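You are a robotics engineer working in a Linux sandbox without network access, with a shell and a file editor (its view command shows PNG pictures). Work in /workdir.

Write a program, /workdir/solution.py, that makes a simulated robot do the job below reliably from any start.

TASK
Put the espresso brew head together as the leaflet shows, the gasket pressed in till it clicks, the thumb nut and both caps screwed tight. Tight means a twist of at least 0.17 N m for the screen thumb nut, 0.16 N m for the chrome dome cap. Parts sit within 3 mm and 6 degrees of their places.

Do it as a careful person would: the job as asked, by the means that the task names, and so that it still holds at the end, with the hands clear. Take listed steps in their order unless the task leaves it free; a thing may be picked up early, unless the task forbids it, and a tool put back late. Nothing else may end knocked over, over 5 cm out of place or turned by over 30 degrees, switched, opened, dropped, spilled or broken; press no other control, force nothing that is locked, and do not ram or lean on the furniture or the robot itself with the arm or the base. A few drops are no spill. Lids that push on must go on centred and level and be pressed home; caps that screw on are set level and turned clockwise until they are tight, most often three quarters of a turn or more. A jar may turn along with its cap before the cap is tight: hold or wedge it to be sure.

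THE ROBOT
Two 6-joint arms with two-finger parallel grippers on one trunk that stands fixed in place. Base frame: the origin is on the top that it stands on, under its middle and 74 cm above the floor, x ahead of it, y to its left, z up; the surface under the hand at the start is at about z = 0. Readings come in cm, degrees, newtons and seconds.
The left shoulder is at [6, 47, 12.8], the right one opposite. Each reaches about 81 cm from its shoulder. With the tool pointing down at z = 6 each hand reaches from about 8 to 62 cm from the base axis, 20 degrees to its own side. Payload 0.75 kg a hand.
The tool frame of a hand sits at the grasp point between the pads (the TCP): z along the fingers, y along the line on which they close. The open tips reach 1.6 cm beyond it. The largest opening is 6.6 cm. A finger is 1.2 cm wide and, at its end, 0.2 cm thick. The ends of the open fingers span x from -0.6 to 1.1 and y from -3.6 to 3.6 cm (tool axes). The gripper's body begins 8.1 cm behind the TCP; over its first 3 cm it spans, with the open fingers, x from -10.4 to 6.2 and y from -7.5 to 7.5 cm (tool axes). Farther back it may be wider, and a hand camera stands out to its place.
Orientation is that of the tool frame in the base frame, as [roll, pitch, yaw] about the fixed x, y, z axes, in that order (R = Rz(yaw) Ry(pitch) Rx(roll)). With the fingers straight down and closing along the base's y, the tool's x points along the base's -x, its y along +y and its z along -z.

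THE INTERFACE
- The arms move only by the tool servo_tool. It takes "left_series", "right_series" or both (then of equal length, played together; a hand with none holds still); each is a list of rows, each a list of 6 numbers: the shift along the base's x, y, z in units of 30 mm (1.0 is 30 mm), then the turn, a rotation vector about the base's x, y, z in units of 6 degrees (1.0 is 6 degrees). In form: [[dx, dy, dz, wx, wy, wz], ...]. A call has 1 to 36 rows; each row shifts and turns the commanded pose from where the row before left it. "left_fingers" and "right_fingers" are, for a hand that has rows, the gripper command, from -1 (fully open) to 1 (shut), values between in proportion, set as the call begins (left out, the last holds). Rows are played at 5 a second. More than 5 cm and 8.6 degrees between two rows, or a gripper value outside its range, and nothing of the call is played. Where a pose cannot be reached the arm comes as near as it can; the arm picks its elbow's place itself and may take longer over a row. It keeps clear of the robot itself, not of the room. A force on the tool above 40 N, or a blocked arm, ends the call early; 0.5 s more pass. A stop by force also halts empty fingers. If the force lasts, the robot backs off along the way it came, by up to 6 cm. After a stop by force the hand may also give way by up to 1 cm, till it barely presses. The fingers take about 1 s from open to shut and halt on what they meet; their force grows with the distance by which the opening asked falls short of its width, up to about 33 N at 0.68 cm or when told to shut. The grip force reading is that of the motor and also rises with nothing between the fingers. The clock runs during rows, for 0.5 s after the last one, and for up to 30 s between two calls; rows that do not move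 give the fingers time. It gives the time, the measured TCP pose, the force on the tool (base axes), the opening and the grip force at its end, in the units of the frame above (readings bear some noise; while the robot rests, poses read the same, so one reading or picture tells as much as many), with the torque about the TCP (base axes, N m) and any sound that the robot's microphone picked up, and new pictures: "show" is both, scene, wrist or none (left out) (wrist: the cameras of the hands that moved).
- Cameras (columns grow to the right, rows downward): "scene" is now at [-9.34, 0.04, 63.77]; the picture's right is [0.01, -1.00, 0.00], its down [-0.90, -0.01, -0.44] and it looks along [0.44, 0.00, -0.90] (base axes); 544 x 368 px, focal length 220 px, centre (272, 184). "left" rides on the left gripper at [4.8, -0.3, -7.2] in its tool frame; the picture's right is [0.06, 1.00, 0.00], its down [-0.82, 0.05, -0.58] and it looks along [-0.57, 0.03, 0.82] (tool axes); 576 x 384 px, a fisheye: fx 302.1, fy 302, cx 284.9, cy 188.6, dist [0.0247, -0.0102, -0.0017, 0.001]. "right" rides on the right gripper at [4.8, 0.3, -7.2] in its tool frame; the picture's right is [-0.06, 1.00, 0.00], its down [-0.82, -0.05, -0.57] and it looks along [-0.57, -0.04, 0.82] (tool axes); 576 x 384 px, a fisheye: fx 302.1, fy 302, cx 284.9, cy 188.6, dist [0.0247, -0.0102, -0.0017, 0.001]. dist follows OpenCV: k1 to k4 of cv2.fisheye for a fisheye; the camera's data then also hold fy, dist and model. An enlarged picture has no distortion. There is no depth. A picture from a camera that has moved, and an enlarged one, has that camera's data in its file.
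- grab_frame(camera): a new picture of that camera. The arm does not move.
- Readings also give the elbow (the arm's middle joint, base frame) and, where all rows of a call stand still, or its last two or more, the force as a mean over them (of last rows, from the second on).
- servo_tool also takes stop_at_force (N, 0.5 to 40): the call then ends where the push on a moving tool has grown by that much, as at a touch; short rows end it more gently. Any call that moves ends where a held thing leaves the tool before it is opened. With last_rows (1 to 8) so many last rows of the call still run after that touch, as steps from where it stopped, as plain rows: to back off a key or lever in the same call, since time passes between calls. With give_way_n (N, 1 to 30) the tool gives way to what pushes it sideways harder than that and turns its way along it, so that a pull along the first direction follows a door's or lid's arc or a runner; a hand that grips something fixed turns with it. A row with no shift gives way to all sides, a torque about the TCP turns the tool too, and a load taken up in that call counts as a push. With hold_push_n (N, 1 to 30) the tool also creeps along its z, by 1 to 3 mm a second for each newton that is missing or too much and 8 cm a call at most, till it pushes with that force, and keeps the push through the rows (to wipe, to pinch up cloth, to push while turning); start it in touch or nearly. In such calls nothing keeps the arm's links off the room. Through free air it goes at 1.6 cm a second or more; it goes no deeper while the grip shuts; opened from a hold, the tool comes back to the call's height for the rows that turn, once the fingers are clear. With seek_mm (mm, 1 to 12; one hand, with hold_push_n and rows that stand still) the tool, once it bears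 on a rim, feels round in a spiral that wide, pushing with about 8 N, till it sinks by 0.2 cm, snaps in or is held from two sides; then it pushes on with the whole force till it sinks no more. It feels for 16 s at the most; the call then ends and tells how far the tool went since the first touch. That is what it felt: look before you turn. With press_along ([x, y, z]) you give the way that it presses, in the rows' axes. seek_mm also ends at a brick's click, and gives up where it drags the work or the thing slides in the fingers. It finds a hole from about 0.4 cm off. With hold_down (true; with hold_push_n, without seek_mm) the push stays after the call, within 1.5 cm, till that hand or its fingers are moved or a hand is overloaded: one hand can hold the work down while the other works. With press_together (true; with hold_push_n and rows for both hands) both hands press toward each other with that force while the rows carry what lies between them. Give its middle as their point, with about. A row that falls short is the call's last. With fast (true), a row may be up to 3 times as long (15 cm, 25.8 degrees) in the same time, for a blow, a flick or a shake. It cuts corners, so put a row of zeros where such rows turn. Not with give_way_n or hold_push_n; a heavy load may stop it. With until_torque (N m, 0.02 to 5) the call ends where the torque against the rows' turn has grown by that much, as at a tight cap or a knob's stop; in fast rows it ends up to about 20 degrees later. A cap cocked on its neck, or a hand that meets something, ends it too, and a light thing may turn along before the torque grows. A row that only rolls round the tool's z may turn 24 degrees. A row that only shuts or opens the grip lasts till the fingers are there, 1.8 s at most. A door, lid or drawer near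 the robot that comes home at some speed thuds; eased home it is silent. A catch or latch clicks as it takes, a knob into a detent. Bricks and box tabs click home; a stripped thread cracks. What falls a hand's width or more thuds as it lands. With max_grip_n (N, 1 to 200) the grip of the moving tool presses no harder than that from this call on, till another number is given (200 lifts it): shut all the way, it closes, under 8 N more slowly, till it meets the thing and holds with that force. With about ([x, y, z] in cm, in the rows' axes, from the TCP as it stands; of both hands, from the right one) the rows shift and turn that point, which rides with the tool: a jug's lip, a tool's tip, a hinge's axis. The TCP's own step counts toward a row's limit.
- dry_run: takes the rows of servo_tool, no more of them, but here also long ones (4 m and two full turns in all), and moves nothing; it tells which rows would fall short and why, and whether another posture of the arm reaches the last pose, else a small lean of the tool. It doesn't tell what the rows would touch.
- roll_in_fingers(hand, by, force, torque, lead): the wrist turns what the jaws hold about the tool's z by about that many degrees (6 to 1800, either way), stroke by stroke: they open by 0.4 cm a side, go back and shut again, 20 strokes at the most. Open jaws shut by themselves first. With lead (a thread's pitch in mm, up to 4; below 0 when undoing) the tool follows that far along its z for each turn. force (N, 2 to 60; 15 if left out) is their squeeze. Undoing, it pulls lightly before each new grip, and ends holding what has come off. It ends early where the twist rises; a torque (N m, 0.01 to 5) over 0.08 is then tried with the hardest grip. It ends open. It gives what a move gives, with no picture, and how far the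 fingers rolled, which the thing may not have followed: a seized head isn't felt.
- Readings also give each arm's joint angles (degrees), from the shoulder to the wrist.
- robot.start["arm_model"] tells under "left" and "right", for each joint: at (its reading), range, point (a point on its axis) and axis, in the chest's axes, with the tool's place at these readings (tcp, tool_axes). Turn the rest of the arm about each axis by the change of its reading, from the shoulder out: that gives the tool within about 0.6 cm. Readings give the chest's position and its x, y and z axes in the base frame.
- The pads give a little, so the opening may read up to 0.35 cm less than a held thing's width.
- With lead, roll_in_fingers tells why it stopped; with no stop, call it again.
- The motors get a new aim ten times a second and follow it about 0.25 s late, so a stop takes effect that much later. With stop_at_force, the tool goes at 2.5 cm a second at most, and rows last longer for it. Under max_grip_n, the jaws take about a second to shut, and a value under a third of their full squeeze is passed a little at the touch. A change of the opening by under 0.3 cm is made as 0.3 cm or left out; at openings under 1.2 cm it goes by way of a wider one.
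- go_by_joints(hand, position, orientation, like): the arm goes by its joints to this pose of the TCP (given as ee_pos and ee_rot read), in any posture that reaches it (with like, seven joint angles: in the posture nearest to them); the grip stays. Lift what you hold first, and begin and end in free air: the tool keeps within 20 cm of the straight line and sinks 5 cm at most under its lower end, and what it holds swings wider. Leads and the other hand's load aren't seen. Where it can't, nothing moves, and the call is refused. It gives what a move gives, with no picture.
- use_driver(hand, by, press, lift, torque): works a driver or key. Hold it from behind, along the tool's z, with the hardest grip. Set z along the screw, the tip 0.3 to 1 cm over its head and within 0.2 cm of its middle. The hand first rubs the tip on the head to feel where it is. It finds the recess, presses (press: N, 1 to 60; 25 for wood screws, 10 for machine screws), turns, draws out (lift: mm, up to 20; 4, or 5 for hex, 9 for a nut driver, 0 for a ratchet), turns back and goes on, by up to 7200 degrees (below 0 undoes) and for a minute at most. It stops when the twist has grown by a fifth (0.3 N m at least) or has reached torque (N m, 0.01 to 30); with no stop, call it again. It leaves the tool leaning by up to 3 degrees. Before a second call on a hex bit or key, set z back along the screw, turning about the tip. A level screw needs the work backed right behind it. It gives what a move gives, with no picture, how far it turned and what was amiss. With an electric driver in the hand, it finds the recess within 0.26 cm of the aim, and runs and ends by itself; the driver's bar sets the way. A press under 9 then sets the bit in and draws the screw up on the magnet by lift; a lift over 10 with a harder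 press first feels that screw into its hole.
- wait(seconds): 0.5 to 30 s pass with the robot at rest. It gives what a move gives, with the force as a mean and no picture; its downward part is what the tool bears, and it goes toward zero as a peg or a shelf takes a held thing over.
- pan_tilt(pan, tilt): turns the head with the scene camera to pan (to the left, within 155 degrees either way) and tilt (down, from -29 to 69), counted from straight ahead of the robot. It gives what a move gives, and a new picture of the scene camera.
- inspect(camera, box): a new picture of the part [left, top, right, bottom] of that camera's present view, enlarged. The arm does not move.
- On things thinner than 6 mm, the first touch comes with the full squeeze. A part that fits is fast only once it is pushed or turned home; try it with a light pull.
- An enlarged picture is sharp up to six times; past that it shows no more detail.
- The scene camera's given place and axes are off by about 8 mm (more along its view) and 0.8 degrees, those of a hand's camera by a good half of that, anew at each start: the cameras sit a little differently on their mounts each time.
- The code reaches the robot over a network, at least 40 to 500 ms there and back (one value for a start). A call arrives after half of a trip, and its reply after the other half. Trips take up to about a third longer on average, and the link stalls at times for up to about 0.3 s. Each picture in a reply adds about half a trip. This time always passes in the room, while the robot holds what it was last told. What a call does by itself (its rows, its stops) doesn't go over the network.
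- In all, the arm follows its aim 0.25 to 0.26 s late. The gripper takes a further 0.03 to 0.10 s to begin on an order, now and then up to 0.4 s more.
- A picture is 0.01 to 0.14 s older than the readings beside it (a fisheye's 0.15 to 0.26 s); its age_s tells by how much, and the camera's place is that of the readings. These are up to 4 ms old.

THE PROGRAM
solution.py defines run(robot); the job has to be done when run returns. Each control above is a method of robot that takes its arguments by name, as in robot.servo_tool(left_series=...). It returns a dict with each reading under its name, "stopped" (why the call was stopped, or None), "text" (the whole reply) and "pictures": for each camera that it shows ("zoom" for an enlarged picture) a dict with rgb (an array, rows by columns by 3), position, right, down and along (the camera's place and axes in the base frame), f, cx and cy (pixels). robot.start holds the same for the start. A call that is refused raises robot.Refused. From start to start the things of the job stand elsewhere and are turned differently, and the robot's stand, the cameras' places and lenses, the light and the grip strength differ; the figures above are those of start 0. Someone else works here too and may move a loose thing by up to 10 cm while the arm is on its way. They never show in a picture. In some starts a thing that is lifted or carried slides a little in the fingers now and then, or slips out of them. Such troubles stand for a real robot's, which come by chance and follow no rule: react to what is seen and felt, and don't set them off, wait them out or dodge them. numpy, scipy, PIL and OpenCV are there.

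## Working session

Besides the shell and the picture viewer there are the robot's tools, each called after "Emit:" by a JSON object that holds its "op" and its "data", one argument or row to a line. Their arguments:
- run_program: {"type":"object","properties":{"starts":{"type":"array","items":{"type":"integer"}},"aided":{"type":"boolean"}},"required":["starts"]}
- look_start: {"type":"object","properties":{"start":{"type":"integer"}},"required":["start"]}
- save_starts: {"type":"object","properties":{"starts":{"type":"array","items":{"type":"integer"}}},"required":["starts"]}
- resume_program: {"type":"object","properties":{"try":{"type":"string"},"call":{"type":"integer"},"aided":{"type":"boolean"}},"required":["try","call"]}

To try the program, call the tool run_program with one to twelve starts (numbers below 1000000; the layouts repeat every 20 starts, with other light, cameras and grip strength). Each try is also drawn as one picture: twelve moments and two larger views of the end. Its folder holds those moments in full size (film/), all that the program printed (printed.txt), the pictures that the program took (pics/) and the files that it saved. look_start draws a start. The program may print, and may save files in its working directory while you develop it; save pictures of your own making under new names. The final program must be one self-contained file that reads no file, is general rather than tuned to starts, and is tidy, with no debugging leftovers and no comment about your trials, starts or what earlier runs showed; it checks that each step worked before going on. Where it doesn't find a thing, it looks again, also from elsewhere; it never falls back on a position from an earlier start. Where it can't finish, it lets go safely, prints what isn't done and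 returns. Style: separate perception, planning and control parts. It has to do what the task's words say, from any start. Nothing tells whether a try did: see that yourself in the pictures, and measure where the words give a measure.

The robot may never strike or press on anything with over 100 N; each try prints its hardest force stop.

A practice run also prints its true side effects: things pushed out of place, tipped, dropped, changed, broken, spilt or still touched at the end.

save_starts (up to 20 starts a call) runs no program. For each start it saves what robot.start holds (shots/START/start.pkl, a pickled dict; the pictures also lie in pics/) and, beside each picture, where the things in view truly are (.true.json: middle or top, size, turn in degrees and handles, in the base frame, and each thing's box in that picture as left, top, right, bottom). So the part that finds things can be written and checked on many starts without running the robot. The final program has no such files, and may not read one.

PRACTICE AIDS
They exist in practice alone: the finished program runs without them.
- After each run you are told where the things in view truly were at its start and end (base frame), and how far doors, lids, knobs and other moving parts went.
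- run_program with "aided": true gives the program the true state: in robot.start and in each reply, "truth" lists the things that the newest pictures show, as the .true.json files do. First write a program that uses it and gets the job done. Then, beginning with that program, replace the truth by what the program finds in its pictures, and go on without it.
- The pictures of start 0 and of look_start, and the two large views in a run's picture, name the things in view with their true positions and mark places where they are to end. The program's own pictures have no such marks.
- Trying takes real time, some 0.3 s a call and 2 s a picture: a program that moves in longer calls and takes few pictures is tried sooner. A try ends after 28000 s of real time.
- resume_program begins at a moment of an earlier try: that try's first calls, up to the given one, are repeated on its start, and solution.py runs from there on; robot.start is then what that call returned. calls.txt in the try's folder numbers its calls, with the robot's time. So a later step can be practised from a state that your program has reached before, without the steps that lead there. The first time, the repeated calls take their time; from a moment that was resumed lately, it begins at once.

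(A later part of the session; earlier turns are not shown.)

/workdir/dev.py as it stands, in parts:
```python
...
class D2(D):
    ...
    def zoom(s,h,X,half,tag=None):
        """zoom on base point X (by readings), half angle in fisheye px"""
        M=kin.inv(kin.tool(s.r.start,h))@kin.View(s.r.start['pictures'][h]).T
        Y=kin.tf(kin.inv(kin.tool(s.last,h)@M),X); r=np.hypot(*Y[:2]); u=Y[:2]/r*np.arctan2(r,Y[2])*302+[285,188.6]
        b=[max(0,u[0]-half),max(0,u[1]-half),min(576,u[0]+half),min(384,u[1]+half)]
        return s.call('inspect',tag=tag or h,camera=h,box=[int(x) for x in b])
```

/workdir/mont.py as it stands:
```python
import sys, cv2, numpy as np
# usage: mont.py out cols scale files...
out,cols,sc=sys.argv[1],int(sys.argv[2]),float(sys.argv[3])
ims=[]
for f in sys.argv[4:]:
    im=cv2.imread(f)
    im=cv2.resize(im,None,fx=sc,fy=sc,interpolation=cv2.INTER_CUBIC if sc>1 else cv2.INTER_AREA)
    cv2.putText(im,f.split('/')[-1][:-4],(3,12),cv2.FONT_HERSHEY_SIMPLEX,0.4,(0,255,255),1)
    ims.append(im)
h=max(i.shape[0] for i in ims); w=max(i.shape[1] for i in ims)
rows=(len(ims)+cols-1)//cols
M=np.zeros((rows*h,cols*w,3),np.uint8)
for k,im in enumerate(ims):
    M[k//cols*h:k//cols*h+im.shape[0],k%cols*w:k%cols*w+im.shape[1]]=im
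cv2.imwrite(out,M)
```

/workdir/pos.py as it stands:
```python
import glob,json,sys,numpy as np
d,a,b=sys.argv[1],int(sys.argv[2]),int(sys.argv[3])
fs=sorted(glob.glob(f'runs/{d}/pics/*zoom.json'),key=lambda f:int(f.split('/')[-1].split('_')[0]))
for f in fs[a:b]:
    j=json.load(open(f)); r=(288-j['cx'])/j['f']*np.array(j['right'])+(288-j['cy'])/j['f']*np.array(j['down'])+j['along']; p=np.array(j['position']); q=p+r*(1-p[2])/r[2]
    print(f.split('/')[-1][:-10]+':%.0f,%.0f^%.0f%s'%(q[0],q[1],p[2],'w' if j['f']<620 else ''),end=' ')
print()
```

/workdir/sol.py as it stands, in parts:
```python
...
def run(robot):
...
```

View /tmp/m.png

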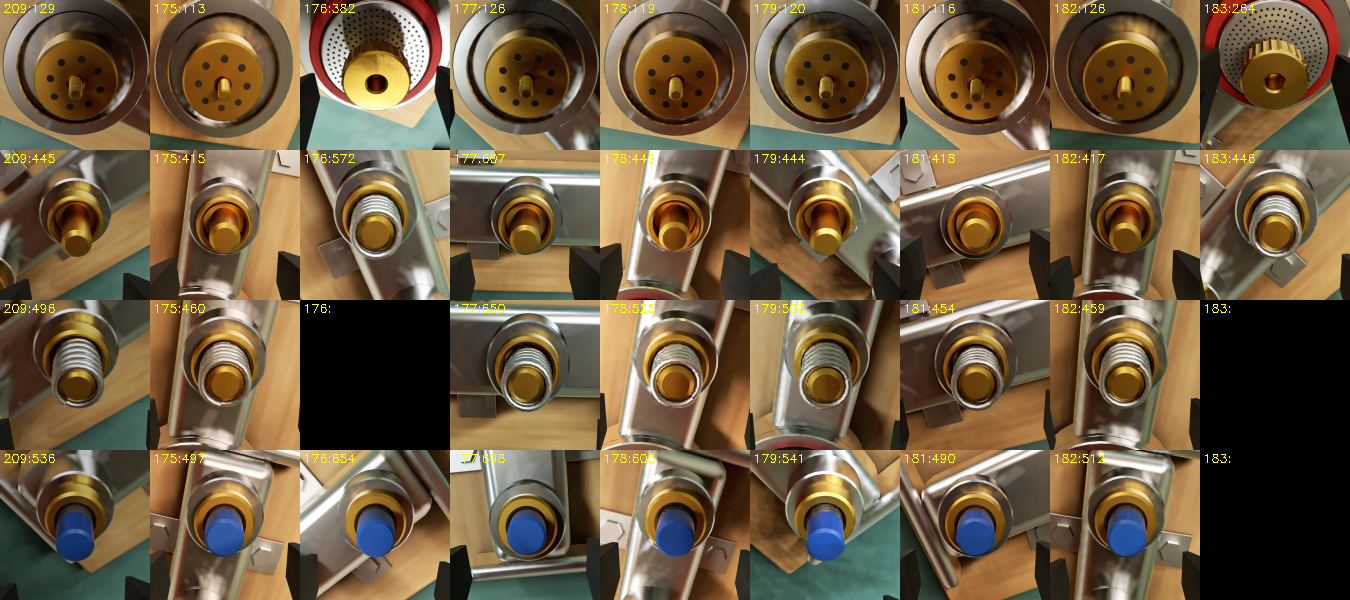

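View /workdir/runs/086_start181/film.png

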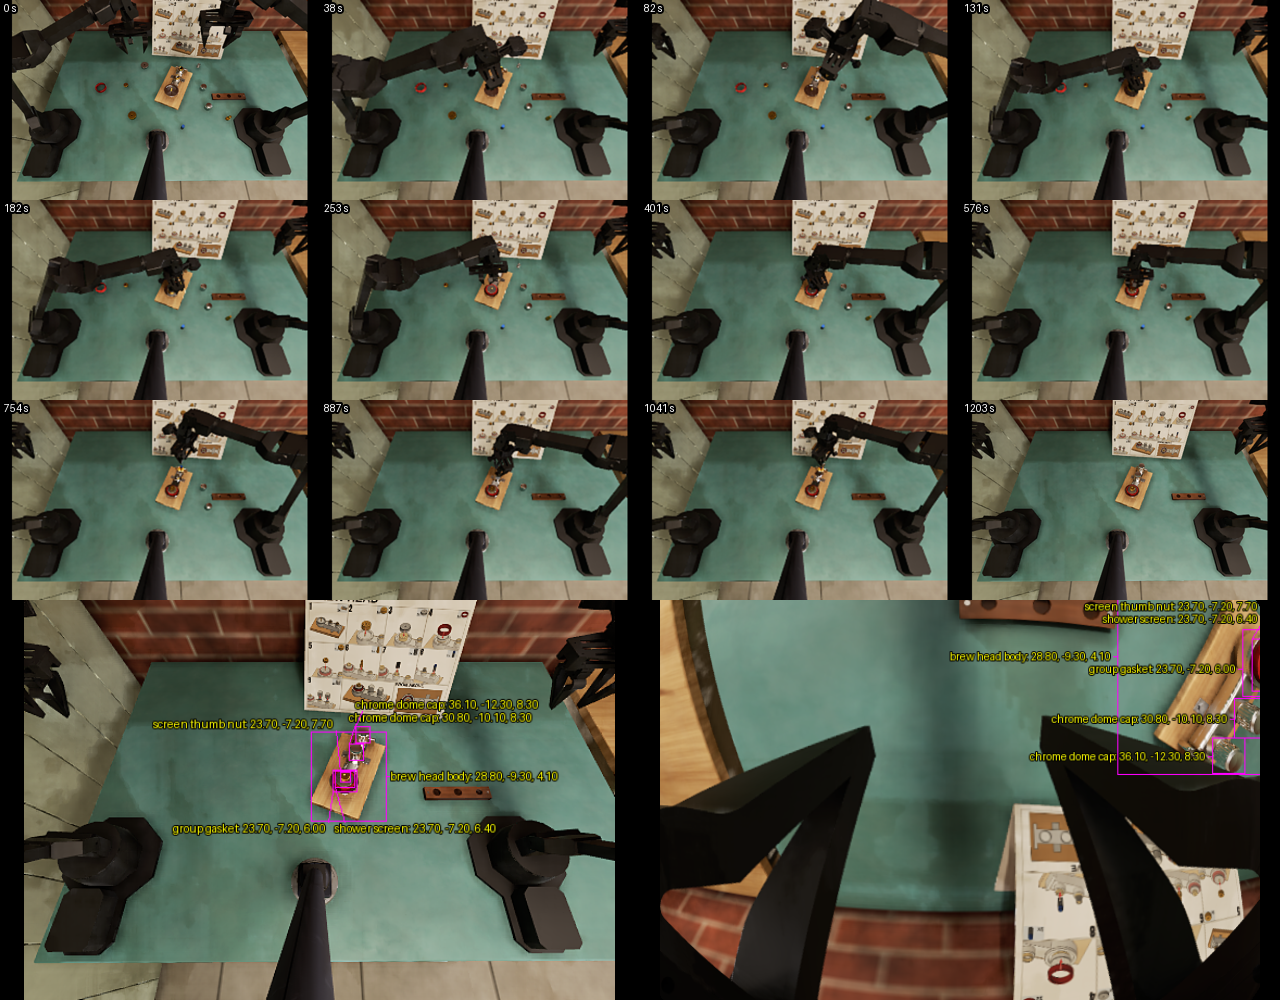

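```bash
cd /workdir && python3 - <<'E'
import glob,cv2,numpy as np
fs=sorted(glob.glob('runs/086_start183/pics/*zoom.png'),key=lambda f:int(f.split('/')[-1].split('_')[0]))
hit=[]
for f in fs:
    im=cv2.imread(f).astype(int); b=((im[...,0]>im[...,2]+50)&(im[...,0]>im[...,1]+30)).mean()
    if b>0.01: hit.append(f)
print([h.split('/')[-1][:3] for h in hit])
import subprocess; subprocess.run(['python3','mont.py','/tmp/m.png','6','0.35',*hit[-6:]])
E
cmp sol.py solution.py && echo same
```

```text
['452', '455', '461', '464', '488']
same
```

View /tmp/m.png

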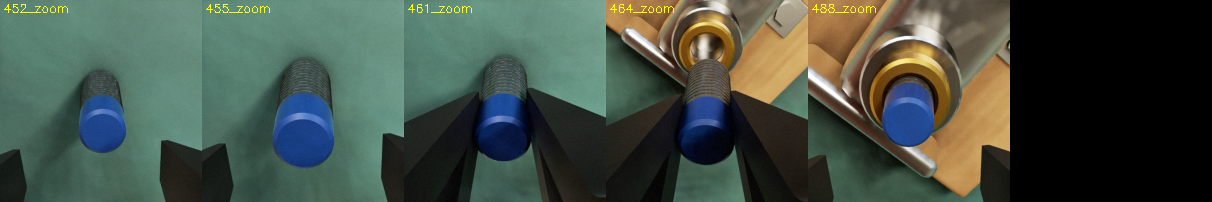

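Emit:
{"op": "run_program", "data": {
  "starts": [184,185,186,187,188,190,191,192,193,194,195,196]
}}

```text
start 184: the program ran to its end; ended at 1092 s after 624 calls; force stops 0; side effects: none; picture: runs/087_start184/film.png
truly, at the start (base frame, cm): brew head body middle [28.8, -11.0, 4.1], turned -90.0 degrees; brass diffuser middle [38.2, 23.6, 0.8], turned -8.0 degrees; shower screen middle [22.6, 23.8, 0.6], turned -63.0 degrees; brass valve pin middle [48.0, -33.7, 2.0], turned 158.0 degrees; valve spring middle [41.9, -30.5, 1.2], turned 25.0 degrees; blue jet filter middle [12.0, -26.3, 2.0], turned 121.0 degrees; group gasket middle [27.3, 11.8, 0.8], turned 114.0 degrees; screen thumb nut middle [10.8, -0.5, 0.7], turned -118.0 degrees; chrome dome cap middle [40.7, -9.0, 1.7], turned 116.0 degrees; chrome dome cap middle [35.8, -40.5, 1.7], turned -115.0 degrees; leaflet middle [58.9, -4.5, 13.3], turned -103.0 degrees
truly, at the end (base frame, cm): brew head body middle [28.7, -10.9, 4.1], turned -90.0 degrees; brass diffuser middle [28.7, -5.5, 6.0], turned -38.0 degrees; shower screen middle [28.7, -5.5, 6.4], turned -60.0 degrees; brass valve pin middle [28.7, -13.1, 7.0], turned -89.0 degrees; valve spring middle [28.8, -13.1, 7.8], turned 117.0 degrees; group gasket middle [28.7, -5.5, 6.0], turned 178.0 degrees; screen thumb nut middle [28.7, -5.4, 7.7], turned 146.0 degrees; chrome dome cap middle [28.8, -18.9, 8.3], turned 120.0 degrees; chrome dome cap middle [28.7, -13.1, 8.3], turned -69.0 degrees
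The brew head is put together.

start 185: the program ran to its end; ended at 1231 s after 752 calls; force stops 0; side effects: none; picture: runs/087_start185/film.png
truly, at the start (base frame, cm): brew head body middle [42.4, 0.9, 4.1], turned -91.0 degrees; brass diffuser middle [38.2, 29.3, 0.8], turned 82.0 degrees; shower screen middle [20.1, 35.2, 0.6], turned -149.0 degrees; brass valve pin middle [39.0, -36.6, 2.0], turned 63.0 degrees; valve spring middle [12.5, -35.9, 1.2], turned -20.0 degrees; blue jet filter middle [22.4, -16.1, 2.0], turned -85.0 degrees; group gasket middle [23.8, 21.1, 0.8], turned 71.0 degrees; screen thumb nut middle [59.9, 15.8, 0.7], turned -101.0 degrees; chrome dome cap middle [26.7, -10.2, 1.7], turned 116.0 degrees; chrome dome cap middle [44.1, -17.4, 1.7], turned 5.0 degrees; leaflet middle [66.4, -12.3, 13.3], turned -75.0 degrees
truly, at the end (base frame, cm): brew head body middle [41.9, 0.7, 4.1], turned -91.0 degrees; brass diffuser middle [41.9, 6.2, 6.0], turned 62.0 degrees; shower screen middle [42.0, 6.2, 6.4], turned -127.0 degrees; brass valve pin middle [41.9, -1.5, 7.0], turned 97.0 degrees; blue jet filter middle [41.8, -7.3, 7.0], turned -100.0 degrees; group gasket middle [42.0, 6.2, 6.0], turned 109.0 degrees; screen thumb nut middle [42.0, 6.2, 7.7], turned 82.0 degrees; chrome dome cap middle [41.9, -1.5, 8.3], turned 56.0 degrees; chrome dome cap middle [41.8, -7.3, 8.3], turned 9.0 degrees
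The brew head is put together.

start 186: the program ran to its end; ended at 1249 s after 747 calls; force stops 0; side effects: none; picture: runs/087_start186/film.png
truly, at the start (base frame, cm): brew head body middle [31.7, -7.0, 4.1], turned -163.0 degrees; brass diffuser middle [15.1, 15.0, 0.8], turned 171.0 degrees; shower screen middle [42.8, 29.3, 0.6], turned 96.0 degrees; brass valve pin middle [17.8, -40.6, 2.0], turned -107.0 degrees; valve spring middle [13.8, -25.6, 1.2], turned 176.0 degrees; blue jet filter middle [23.2, -41.3, 2.0], turned -85.0 degrees; group gasket middle [29.2, 9.6, 0.8], turned -57.0 degrees; screen thumb nut middle [32.3, 21.7, 0.7], turned 98.0 degrees; chrome dome cap middle [37.8, -32.9, 1.7], turned 132.0 degrees; leaflet middle [58.7, -11.2, 13.3], turned -87.0 degrees
truly, at the end (base frame, cm): brew head body middle [31.7, -7.3, 4.1], turned -165.0 degrees; brass diffuser middle [37.0, -5.9, 6.0], turned 97.0 degrees; shower screen middle [37.0, -5.9, 6.4], turned -22.0 degrees; group gasket middle [37.0, -5.9, 6.0], turned 179.0 degrees; screen thumb nut middle [37.0, -5.9, 7.7], turned 65.0 degrees; chrome dome cap middle [29.5, -7.9, 8.3], turned 166.0 degrees; chrome dome cap middle [23.9, -9.5, 8.3], turned -85.0 degrees
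The brew head is put together.

start 187: the program ran to its end; ended at 1328 s after 768 calls; force stops 0; side effects: none; picture: runs/087_start187/film.png
truly, at the start (base frame, cm): brew head body middle [33.6, -6.9, 4.1], turned 96.0 degrees; brass diffuser middle [15.1, 22.7, 0.8], turned 6.0 degrees; shower screen middle [36.0, 42.9, 0.6], turned 163.0 degrees; brass valve pin middle [15.1, -20.5, 2.0], turned -22.0 degrees; valve spring middle [32.1, -23.3, 1.2], turned -82.0 degrees; blue jet filter middle [16.9, -9.3, 2.0], turned -18.0 degrees; group gasket middle [33.7, 34.6, 0.8], turned -45.0 degrees; screen thumb nut middle [28.8, 20.5, 0.7], turned 131.0 degrees; chrome dome cap middle [15.9, -32.4, 1.7], turned -94.0 degrees; chrome dome cap middle [17.8, 3.4, 1.7], turned -34.0 degrees; leaflet middle [60.5, 10.3, 13.3], turned -90.0 degrees
truly, at the end (base frame, cm): brew head body middle [33.6, -6.9, 4.1], turned 96.0 degrees; brass diffuser middle [34.2, -12.4, 6.0], turned 43.0 degrees; shower screen middle [34.1, -12.4, 6.4], turned 3.0 degrees; brass valve pin middle [33.4, -4.7, 7.0], turned -37.0 degrees; valve spring middle [33.4, -4.7, 7.8], turned -98.0 degrees; blue jet filter middle [32.8, 1.1, 7.0], turned 77.0 degrees; group gasket middle [34.1, -12.4, 6.0], turned 42.0 degrees; screen thumb nut middle [34.1, -12.4, 7.7], turned 143.0 degrees; chrome dome cap middle [32.8, 1.1, 8.3], turned -116.0 degrees; chrome dome cap middle [33.4, -4.7, 8.3], turned -45.0 degrees
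The brew head is put together.

start 188: the program ran to its end; ended at 1409 s after 694 calls; force stops 0; side effects: none; picture: runs/087_start188/film.png
truly, at the start (base frame, cm): brew head body middle [36.7, -13.2, 4.1], turned 86.0 degrees; brass diffuser middle [20.0, 9.8, 0.8], turned 34.0 degrees; shower screen middle [41.8, 25.0, 0.6], turned 131.0 degrees; brass valve pin middle [27.2, -40.8, 2.0], turned -176.0 degrees; valve spring middle [19.1, -12.2, 1.2], turned -105.0 degrees; blue jet filter middle [27.7, -29.2, 2.0], turned 49.0 degrees; group gasket middle [35.0, 11.0, 0.8], turned 164.0 degrees; screen thumb nut middle [10.2, 10.7, 0.7], turned 29.0 degrees; chrome dome cap middle [21.7, -5.4, 1.7], turned -129.0 degrees; chrome dome cap middle [28.8, -46.5, 1.7], turned 1.0 degrees; leaflet middle [57.6, -15.6, 13.3], turned -85.0 degrees
truly, at the end (base frame, cm): brew head body middle [36.7, -13.2, 4.1], turned 86.0 degrees; brass diffuser middle [36.3, -18.7, 6.0], turned -135.0 degrees; shower screen middle [36.3, -18.7, 6.4], turned 79.0 degrees; valve spring middle [36.8, -11.0, 7.8], turned -127.0 degrees; blue jet filter middle [37.3, -5.2, 7.0], turned 78.0 degrees; group gasket middle [36.3, -18.7, 6.0], turned 158.0 degrees; screen thumb nut middle [36.3, -18.7, 7.7], turned -29.0 degrees; chrome dome cap middle [37.3, -5.2, 8.3], turned -107.0 degrees; chrome dome cap middle [36.9, -11.0, 8.3], turned 54.0 degrees
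The brew head is put together.

start 190: the program ran to its end; ended at 1176 s after 682 calls; force stops 0; side effects: none; picture: runs/087_start190/film.png
truly, at the start (base frame, cm): brew head body middle [22.6, 2.8, 4.1], turned -103.0 degrees; brass diffuser middle [22.6, 26.2, 0.8], turned -162.0 degrees; shower screen middle [15.1, 24.4, 0.6], turned -108.0 degrees; brass valve pin middle [28.7, -34.2, 2.0], turned 132.0 degrees; valve spring middle [27.6, -24.9, 1.2], turned -178.0 degrees; blue jet filter middle [32.8, -15.2, 2.0], turned 18.0 degrees; group gasket middle [41.6, 39.8, 0.8], turned -68.0 degrees; screen thumb nut middle [45.3, -2.4, 0.7], turned 58.0 degrees; chrome dome cap middle [42.7, -36.9, 1.7], turned 42.0 degrees; chrome dome cap middle [5.6, -21.8, 1.7], turned 85.0 degrees; leaflet middle [60.9, 9.5, 13.3], turned -86.0 degrees
truly, at the end (base frame, cm): brew head body middle [22.5, 3.0, 4.1], turned -102.0 degrees; brass diffuser middle [23.6, 8.4, 6.0], turned -126.0 degrees; shower screen middle [23.6, 8.4, 6.4], turned -104.0 degrees; blue jet filter middle [20.8, -4.8, 7.0], turned 37.0 degrees; group gasket middle [23.6, 8.4, 6.0], turned -122.0 degrees; screen thumb nut middle [23.6, 8.4, 7.7], turned 29.0 degrees; chrome dome cap middle [20.8, -4.8, 8.3], turned 98.0 degrees; chrome dome cap middle [22.0, 0.9, 8.3], turned 69.0 degrees
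Setback: the brass diffuser is not where it was seen.
The brew head is put together.

start 191: the program ran to its end; ended at 1251 s after 622 calls; force stops 0; side effects: none; picture: runs/087_start191/film.png
truly, at the start (base frame, cm): brew head body middle [27.8, -0.7, 4.1], turned -2.0 degrees; brass diffuser middle [5.8, 21.6, 0.8], turned 27.0 degrees; shower screen middle [33.6, 32.6, 0.6], turned 30.0 degrees; brass valve pin middle [3.8, -14.7, 2.0], turned 13.0 degrees; valve spring middle [33.5, -44.2, 1.2], turned 122.0 degrees; blue jet filter middle [37.4, -13.9, 2.0], turned 141.0 degrees; group gasket middle [27.3, 12.7, 0.8], turned -135.0 degrees; screen thumb nut middle [11.5, 4.5, 0.7], turned 24.0 degrees; chrome dome cap middle [13.4, -21.5, 1.7], turned 108.0 degrees; chrome dome cap middle [32.9, -29.3, 1.7], turned -153.0 degrees; leaflet middle [57.5, -5.9, 13.3], turned -93.0 degrees
truly, at the end (base frame, cm): brew head body middle [27.6, -0.3, 4.1], turned -6.0 degrees; shower screen middle [22.1, 0.3, 6.4], turned -17.0 degrees; valve spring middle [29.8, -0.5, 7.8], turned 175.0 degrees; blue jet filter middle [35.5, -1.2, 7.0], turned 152.0 degrees; group gasket middle [22.1, 0.3, 6.0], turned -170.0 degrees; screen thumb nut middle [22.1, 0.3, 7.7], turned -15.0 degrees; chrome dome cap middle [35.5, -1.1, 8.3], turned 131.0 degrees; chrome dome cap middle [29.8, -0.5, 8.3], turned -125.0 degrees
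Setback: the thumb nut is not where it was seen.
The brew head is put together.

start 192: the program ran to its end; ended at 1356 s after 738 calls; force stops 0; side effects: none; picture: runs/087_start192/film.png
truly, at the start (base frame, cm): brew head body middle [22.2, 2.1, 4.1], turned 47.0 degrees; brass diffuser middle [30.8, 22.1, 0.8], turned 86.0 degrees; shower screen middle [34.0, 32.1, 0.6], turned 54.0 degrees; brass valve pin middle [41.3, -7.7, 2.0], turned -166.0 degrees; valve spring middle [11.7, -32.2, 1.2], turned 6.0 degrees; blue jet filter middle [15.6, -15.0, 2.0], turned 109.0 degrees; group gasket middle [7.8, 25.6, 0.8], turned -73.0 degrees; screen thumb nut middle [42.3, 3.1, 0.7], turned 24.0 degrees; chrome dome cap middle [32.8, -31.5, 1.7], turned -135.0 degrees; chrome dome cap middle [38.3, -17.3, 1.7], turned 66.0 degrees; leaflet middle [58.2, -4.6, 13.3], turned -81.0 degrees
truly, at the end (base frame, cm): brew head body middle [21.8, 2.6, 4.1], turned 44.0 degrees; brass diffuser middle [17.8, -1.2, 6.0], turned 57.0 degrees; shower screen middle [17.8, -1.2, 6.4], turned 0.0 degrees; brass valve pin middle [23.4, 4.1, 7.0], turned 124.0 degrees; blue jet filter middle [27.6, 8.1, 7.0], turned 90.0 degrees; group gasket middle [17.9, -1.2, 6.0], turned 50.0 degrees; screen thumb nut middle [17.9, -1.2, 7.7], turned -20.0 degrees; chrome dome cap middle [27.6, 8.1, 8.3], turned 69.0 degrees; chrome dome cap middle [23.4, 4.1, 8.3], turned 80.0 degrees
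Setback: the brass diffuser is not where it was seen.
The brew head is put together.

start 193: the program ran to its end; ended at 1302 s after 703 calls; force stops 0; side effects: none; picture: runs/087_start193/film.png
truly, at the start (base frame, cm): brew head body middle [27.2, -17.6, 4.1], turned -174.0 degrees; brass diffuser middle [22.0, 5.7, 0.8], turned 26.0 degrees; shower screen middle [35.0, -5.1, 0.6], turned 19.0 degrees; brass valve pin middle [27.1, -44.0, 2.0], turned 141.0 degrees; valve spring middle [1.1, -27.6, 1.2], turned 56.0 degrees; blue jet filter middle [30.7, -29.9, 2.0], turned -179.0 degrees; group gasket middle [25.7, 21.0, 0.8], turned -123.0 degrees; screen thumb nut middle [6.2, 23.5, 0.7], turned 28.0 degrees; chrome dome cap middle [18.8, -0.6, 1.7], turned -20.0 degrees; chrome dome cap middle [25.0, -34.2, 1.7], turned -65.0 degrees; leaflet middle [54.3, -14.4, 13.3], turned -95.0 degrees
truly, at the end (base frame, cm): brew head body middle [27.2, -17.9, 4.1], turned -175.0 degrees; brass diffuser middle [32.6, -17.5, 6.0], turned 0.0 degrees; shower screen middle [32.6, -17.5, 6.4], turned 11.0 degrees; brass valve pin middle [24.9, -18.1, 7.0], turned -171.0 degrees; blue jet filter middle [19.2, -18.6, 7.0], turned -151.0 degrees; group gasket middle [32.6, -17.5, 6.0], turned -94.0 degrees; screen thumb nut middle [32.6, -17.5, 7.7], turned -33.0 degrees; chrome dome cap middle [25.0, -18.1, 8.3], turned -34.0 degrees; chrome dome cap middle [19.2, -18.6, 8.3], turned -62.0 degrees
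Setback: the valve spring is not where it was seen.
The brew head is put together.

start 194: the program ran to its end; ended at 1662 s after 896 calls; force stops 0; side effects: none; picture: runs/087_start194/film.png
truly, at the start (base frame, cm): brew head body middle [28.5, -1.5, 4.1], turned -19.0 degrees; brass diffuser middle [20.3, 17.5, 0.8], turned -2.0 degrees; shower screen middle [26.5, 25.4, 0.6], turned -129.0 degrees; brass valve pin middle [27.9, -40.2, 2.0], turned -171.0 degrees; valve spring middle [15.8, -21.3, 1.2], turned 52.0 degrees; blue jet filter middle [32.3, -17.8, 2.0], turned 111.0 degrees; group gasket middle [35.7, 17.1, 0.8], turned -110.0 degrees; screen thumb nut middle [31.0, 35.6, 0.7], turned 44.0 degrees; chrome dome cap middle [37.9, -32.0, 1.7], turned 7.0 degrees; chrome dome cap middle [9.3, -15.9, 1.7], turned 62.0 degrees; leaflet middle [58.8, -13.0, 13.3], turned -84.0 degrees
truly, at the end (base frame, cm): brew head body middle [28.4, -1.1, 4.1], turned -21.0 degrees; brass diffuser middle [23.3, 0.9, 6.0], turned -26.0 degrees; shower screen middle [23.2, 0.9, 6.4], turned -137.0 degrees; brass valve pin middle [30.4, -1.9, 7.0], turned 140.0 degrees; valve spring middle [30.4, -1.9, 7.8], turned 52.0 degrees; blue jet filter middle [35.9, -4.0, 7.0], turned 113.0 degrees; group gasket middle [23.3, 0.9, 6.0], turned -123.0 degrees; screen thumb nut middle [23.3, 0.9, 7.7], turned -7.0 degrees; chrome dome cap middle [30.5, -1.9, 8.3], turned 49.0 degrees; chrome dome cap middle [35.9, -4.0, 8.3], turned 130.0 degrees
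Setback: the shower screen has gone astray.
Setback: the thumb nut is not where it was seen.
Setback: the thumb nut has gone astray.
Setback: the valve pin has gone astray.
The brew head is put together.

start 195: the program ran to its end; ended at 1252 s after 636 calls; force stops 0; side effects: none; picture: runs/087_start195/film.png
truly, at the start (base frame, cm): brew head body middle [21.9, -4.3, 4.1], turned -125.0 degrees; brass diffuser middle [43.9, -0.3, 0.8], turned -84.0 degrees; shower screen middle [31.0, 31.5, 0.6], turned 75.0 degrees; brass valve pin middle [30.8, -37.2, 2.0], turned -66.0 degrees; valve spring middle [47.2, -9.8, 1.2], turned 58.0 degrees; blue jet filter middle [37.2, -25.9, 2.0], turned 45.0 degrees; group gasket middle [44.3, 15.6, 0.8], turned 147.0 degrees; screen thumb nut middle [24.8, 21.5, 0.7], turned 96.0 degrees; chrome dome cap middle [48.0, -28.7, 1.7], turned -147.0 degrees; chrome dome cap middle [38.4, -34.8, 1.7], turned -9.0 degrees; leaflet middle [63.1, -2.5, 13.3], turned -82.0 degrees
truly, at the end (base frame, cm): brew head body middle [21.8, -4.2, 4.1], turned -124.0 degrees; shower screen middle [24.9, 0.4, 6.4], turned 41.0 degrees; brass valve pin middle [20.5, -6.0, 7.0], turned -4.0 degrees; blue jet filter middle [17.3, -10.7, 7.0], turned 83.0 degrees; group gasket middle [24.9, 0.4, 6.0], turned -4.0 degrees; screen thumb nut middle [24.9, 0.4, 7.7], turned 96.0 degrees; chrome dome cap middle [20.6, -6.0, 8.3], turned -52.0 degrees; chrome dome cap middle [17.3, -10.8, 8.3], turned 19.0 degrees
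The brew head is put together.

start 196: the program ran to its end; ended at 1497 s after 869 calls; force stops 0; side effects: none; picture: runs/087_start196/film.png
truly, at the start (base frame, cm): brew head body middle [32.4, -5.3, 4.1], turned 75.0 degrees; brass diffuser middle [19.1, 1.8, 0.8], turned -168.0 degrees; shower screen middle [25.4, 13.1, 0.6], turned 45.0 degrees; brass valve pin middle [21.0, -35.1, 2.0], turned 129.0 degrees; valve spring middle [11.4, -23.1, 1.2], turned 157.0 degrees; blue jet filter middle [42.6, -21.3, 2.0], turned 150.0 degrees; group gasket middle [25.7, 28.5, 0.8], turned -144.0 degrees; screen thumb nut middle [14.7, 15.4, 0.7], turned 31.0 degrees; chrome dome cap middle [26.8, -29.6, 1.7], turned 168.0 degrees; chrome dome cap middle [32.6, -37.3, 1.7], turned -24.0 degrees; leaflet middle [56.3, -8.6, 13.3], turned -90.0 degrees
truly, at the end (base frame, cm): brew head body middle [32.3, -5.3, 4.1], turned 76.0 degrees; brass diffuser middle [31.0, -10.6, 6.0], turned 172.0 degrees; shower screen middle [30.9, -10.6, 6.4], turned 85.0 degrees; blue jet filter middle [34.3, 2.5, 7.0], turned 58.0 degrees; group gasket middle [30.9, -10.6, 6.0], turned 86.0 degrees; screen thumb nut middle [30.9, -10.6, 7.7], turned -7.0 degrees; chrome dome cap middle [32.8, -3.1, 8.3], turned -170.0 degrees; chrome dome cap middle [34.3, 2.5, 8.3], turned 50.0 degrees
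Setback: it would not go in.
The brew head is put together.
```

```bash
cd /workdir && python3 seat.py 087_start184,28.8,-11,-90 087_start185,42.1,0.8,-91 087_start186,31.7,-7.1,-164 087_start188,36.7,-13.2,86 087_start190,22.5,2.9,-103 087_start191,27.7,-0.5,-4 087_start192,22,2.3,46 087_start193,27.2,-17.7,-174 087_start195,21.9,-4.3,-125 087_start196,32.4,-5.3,75; python3 pos.py 087_start194 16 110; echo; python3 pos.py 087_start196 16 110
```

```text
080:20,19^16w 081:21,19^16 084:21,18^11 091:21,18^9 095:27,-3^20 096:24,1^20w 117:23,2^19w 118:25,-0^19 124:26,27^16w 125:27,27^16 129:27,26^11 135:27,26^9 143:25,29^30w 149:25,25^30w 155:28,28^30w 160:26,27^17 166:26,26^16 173:27,26^17 179:25,27^16w 180:26,27^16 183:26,26^11 189:26,26^9 192:27,-3^20 193:24,1^20w 206:24,2^19w 207:26,-0^19 213:37,20^15w 214:36,18^15 217:36,18^11 222:36,18^10w 226:23,-4^20w 227:26,2^20w 242:24,1^19w 261:23,2^18w 262:25,-0^18 268:31,37^16w 269:32,36^16 272:32,36^11 277:29,38^30w 283:30,35^30w 288:32,38^30w 294:26,32^16w 295:27,33^16 298:27,32^11 304:27,32^9 312:24,34^30w 317:25,31^30w 322:28,34^30w 328:26,33^17 333:26,32^17 339:27,32^17 345:25,33^16w 346:26,33^16 349:26,33^11 355:26,33^9 358:28,-4^20 359:24,2^20w 376:24,5^17 384:24,5^18 395:24,5^18 406:23,5^18 416:23,5^18 432:23,5^18 440:23,5^18 453:24,5^18 476:24,3^21w 477:25,-1^21 484:27,-41^16w 485:28,-41^16 488:28,-41^14 494:28,-41^12 502:33,-28^30w 507:36,-28^30w 512:33,-25^30w 517:29,-32^17 522:30,-32^17 529:29,-31^17 536:30,-32^14 539:30,-32^11 550:32,-41^12 564:28,-42^30w 569:31,-43^30w 574:30,-40^30w 579:30,-42^17 585:31,-42^17 591:31,-41^17 597:30,-42^16 600:30,-42^12 610:45,-16^7 624:28,-42^31w 629:31,-43^31w 634:30,-40^30w 639:30,-42^17 645:31,-42^17 

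076:20,0^16w 077:20,1^16 080:20,1^11 091:20,1^9 094:36,-7^20 095:32,-12^20w 125:32,-12^19w 126:33,-10^19 135:26,14^15w 136:25,14^15 140:25,14^11 150:25,14^9 154:18,-1^13 174:19,-1^15w 175:20,-0^15 180:19,-0^10 185:19,-0^9 188:35,-8^20 189:32,-12^20w 205:31,-12^19w 206:33,-10^19 214:26,31^16w 215:24,28^16 218:25,28^11 225:24,28^10w 229:17,2^13w 248:17,-1^16w 249:20,-0^16 253:20,-0^11 258:20,-0^9w 261:39,-10^20w 262:30,-10^20w 277:32,-12^20w 291:31,-13^17w 292:34,-10^17 300:14,16^15w 301:14,16^15 305:14,16^11 310:14,16^9 315:16,-1^13 333:17,-1^16w 334:18,0^16 337:17,-0^11 344:17,0^9 347:36,-7^20 348:32,-12^20w 365:28,-12^18 374:28,-12^18 384:29,-12^19 393:29,-12^19 404:29,-12^18 416:29,-12^18 426:29,-12^18 435:29,-13^18 448:31,-12^20w 449:34,-10^20 454:21,-37^16w 455:22,-36^16 459:22,-36^13 465:22,-36^11 468:38,0^22 469:34,-4^22w 494:34,-4^20w 495:36,-2^20 500:13,-25^16w 501:13,-24^16 504:13,-24^12 510:13,-24^10 513:38,1^22 514:34,-4^22w 531:34,-5^21w 532:36,-2^21 537:46,-21^17w 538:43,-22^17 540:43,-21^15 547:43,-21^12 552:36,-2^22 553:34,4^22w 566:37,-1^22 567:34,4^22w 583:36,-1^22 584:34,4^22w 600:37,-1^22 601:34,4^22w 614:36,-1^22 615:34,4^22w 631:36,-1^22 632:34,4^22w 646:20,1^16 664:18,2^16w 665:18,1^16 668:18,1^13 676:18,1^12 679:37,-2^22 
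```

View /tmp/m.png

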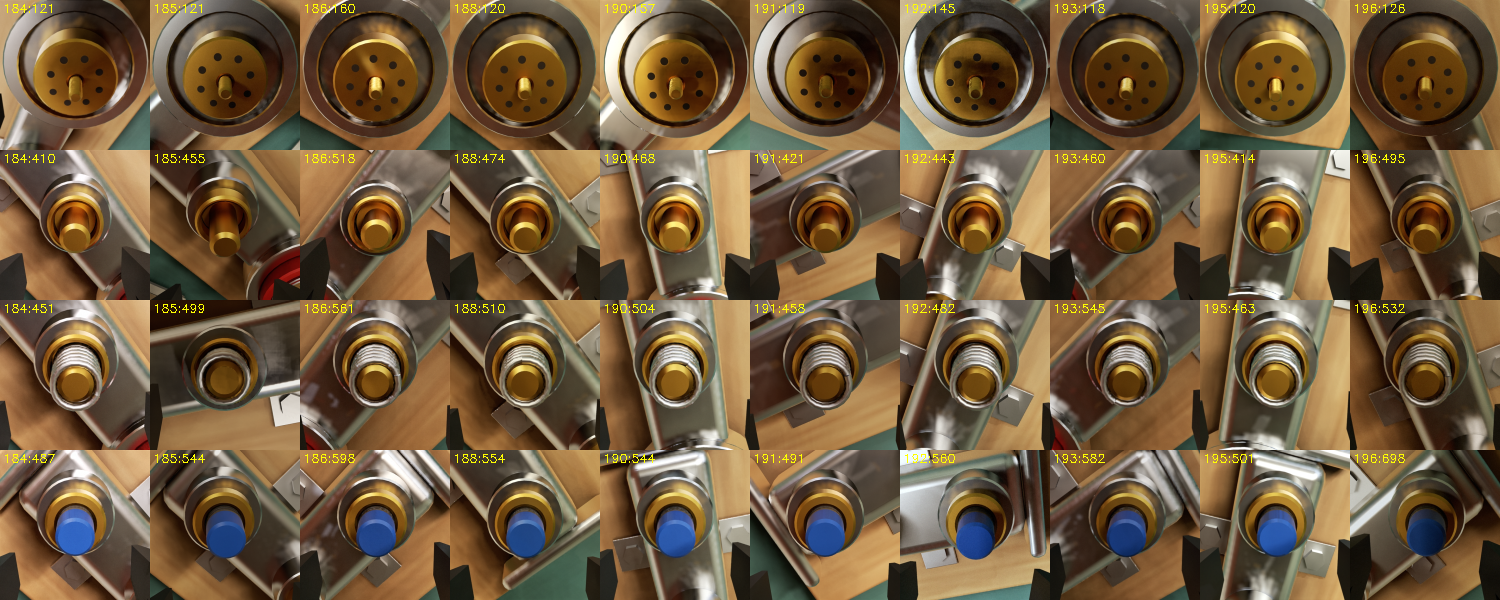

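```bash
cd /workdir && A=runs/087_start194/pics; B=runs/087_start196/pics; python3 mont.py /tmp/m.png 6 0.4 $A/135_zoom.png $A/160_zoom.png $A/304_zoom.png $A/328_zoom.png $A/494_zoom.png $A/517_zoom.png $B/547_zoom.png $B/552_zoom.png $B/583_zoom.png $B/631_zoom.png $B/679_zoom.png $B/698_zoom.png
```

```text
(no output)
```

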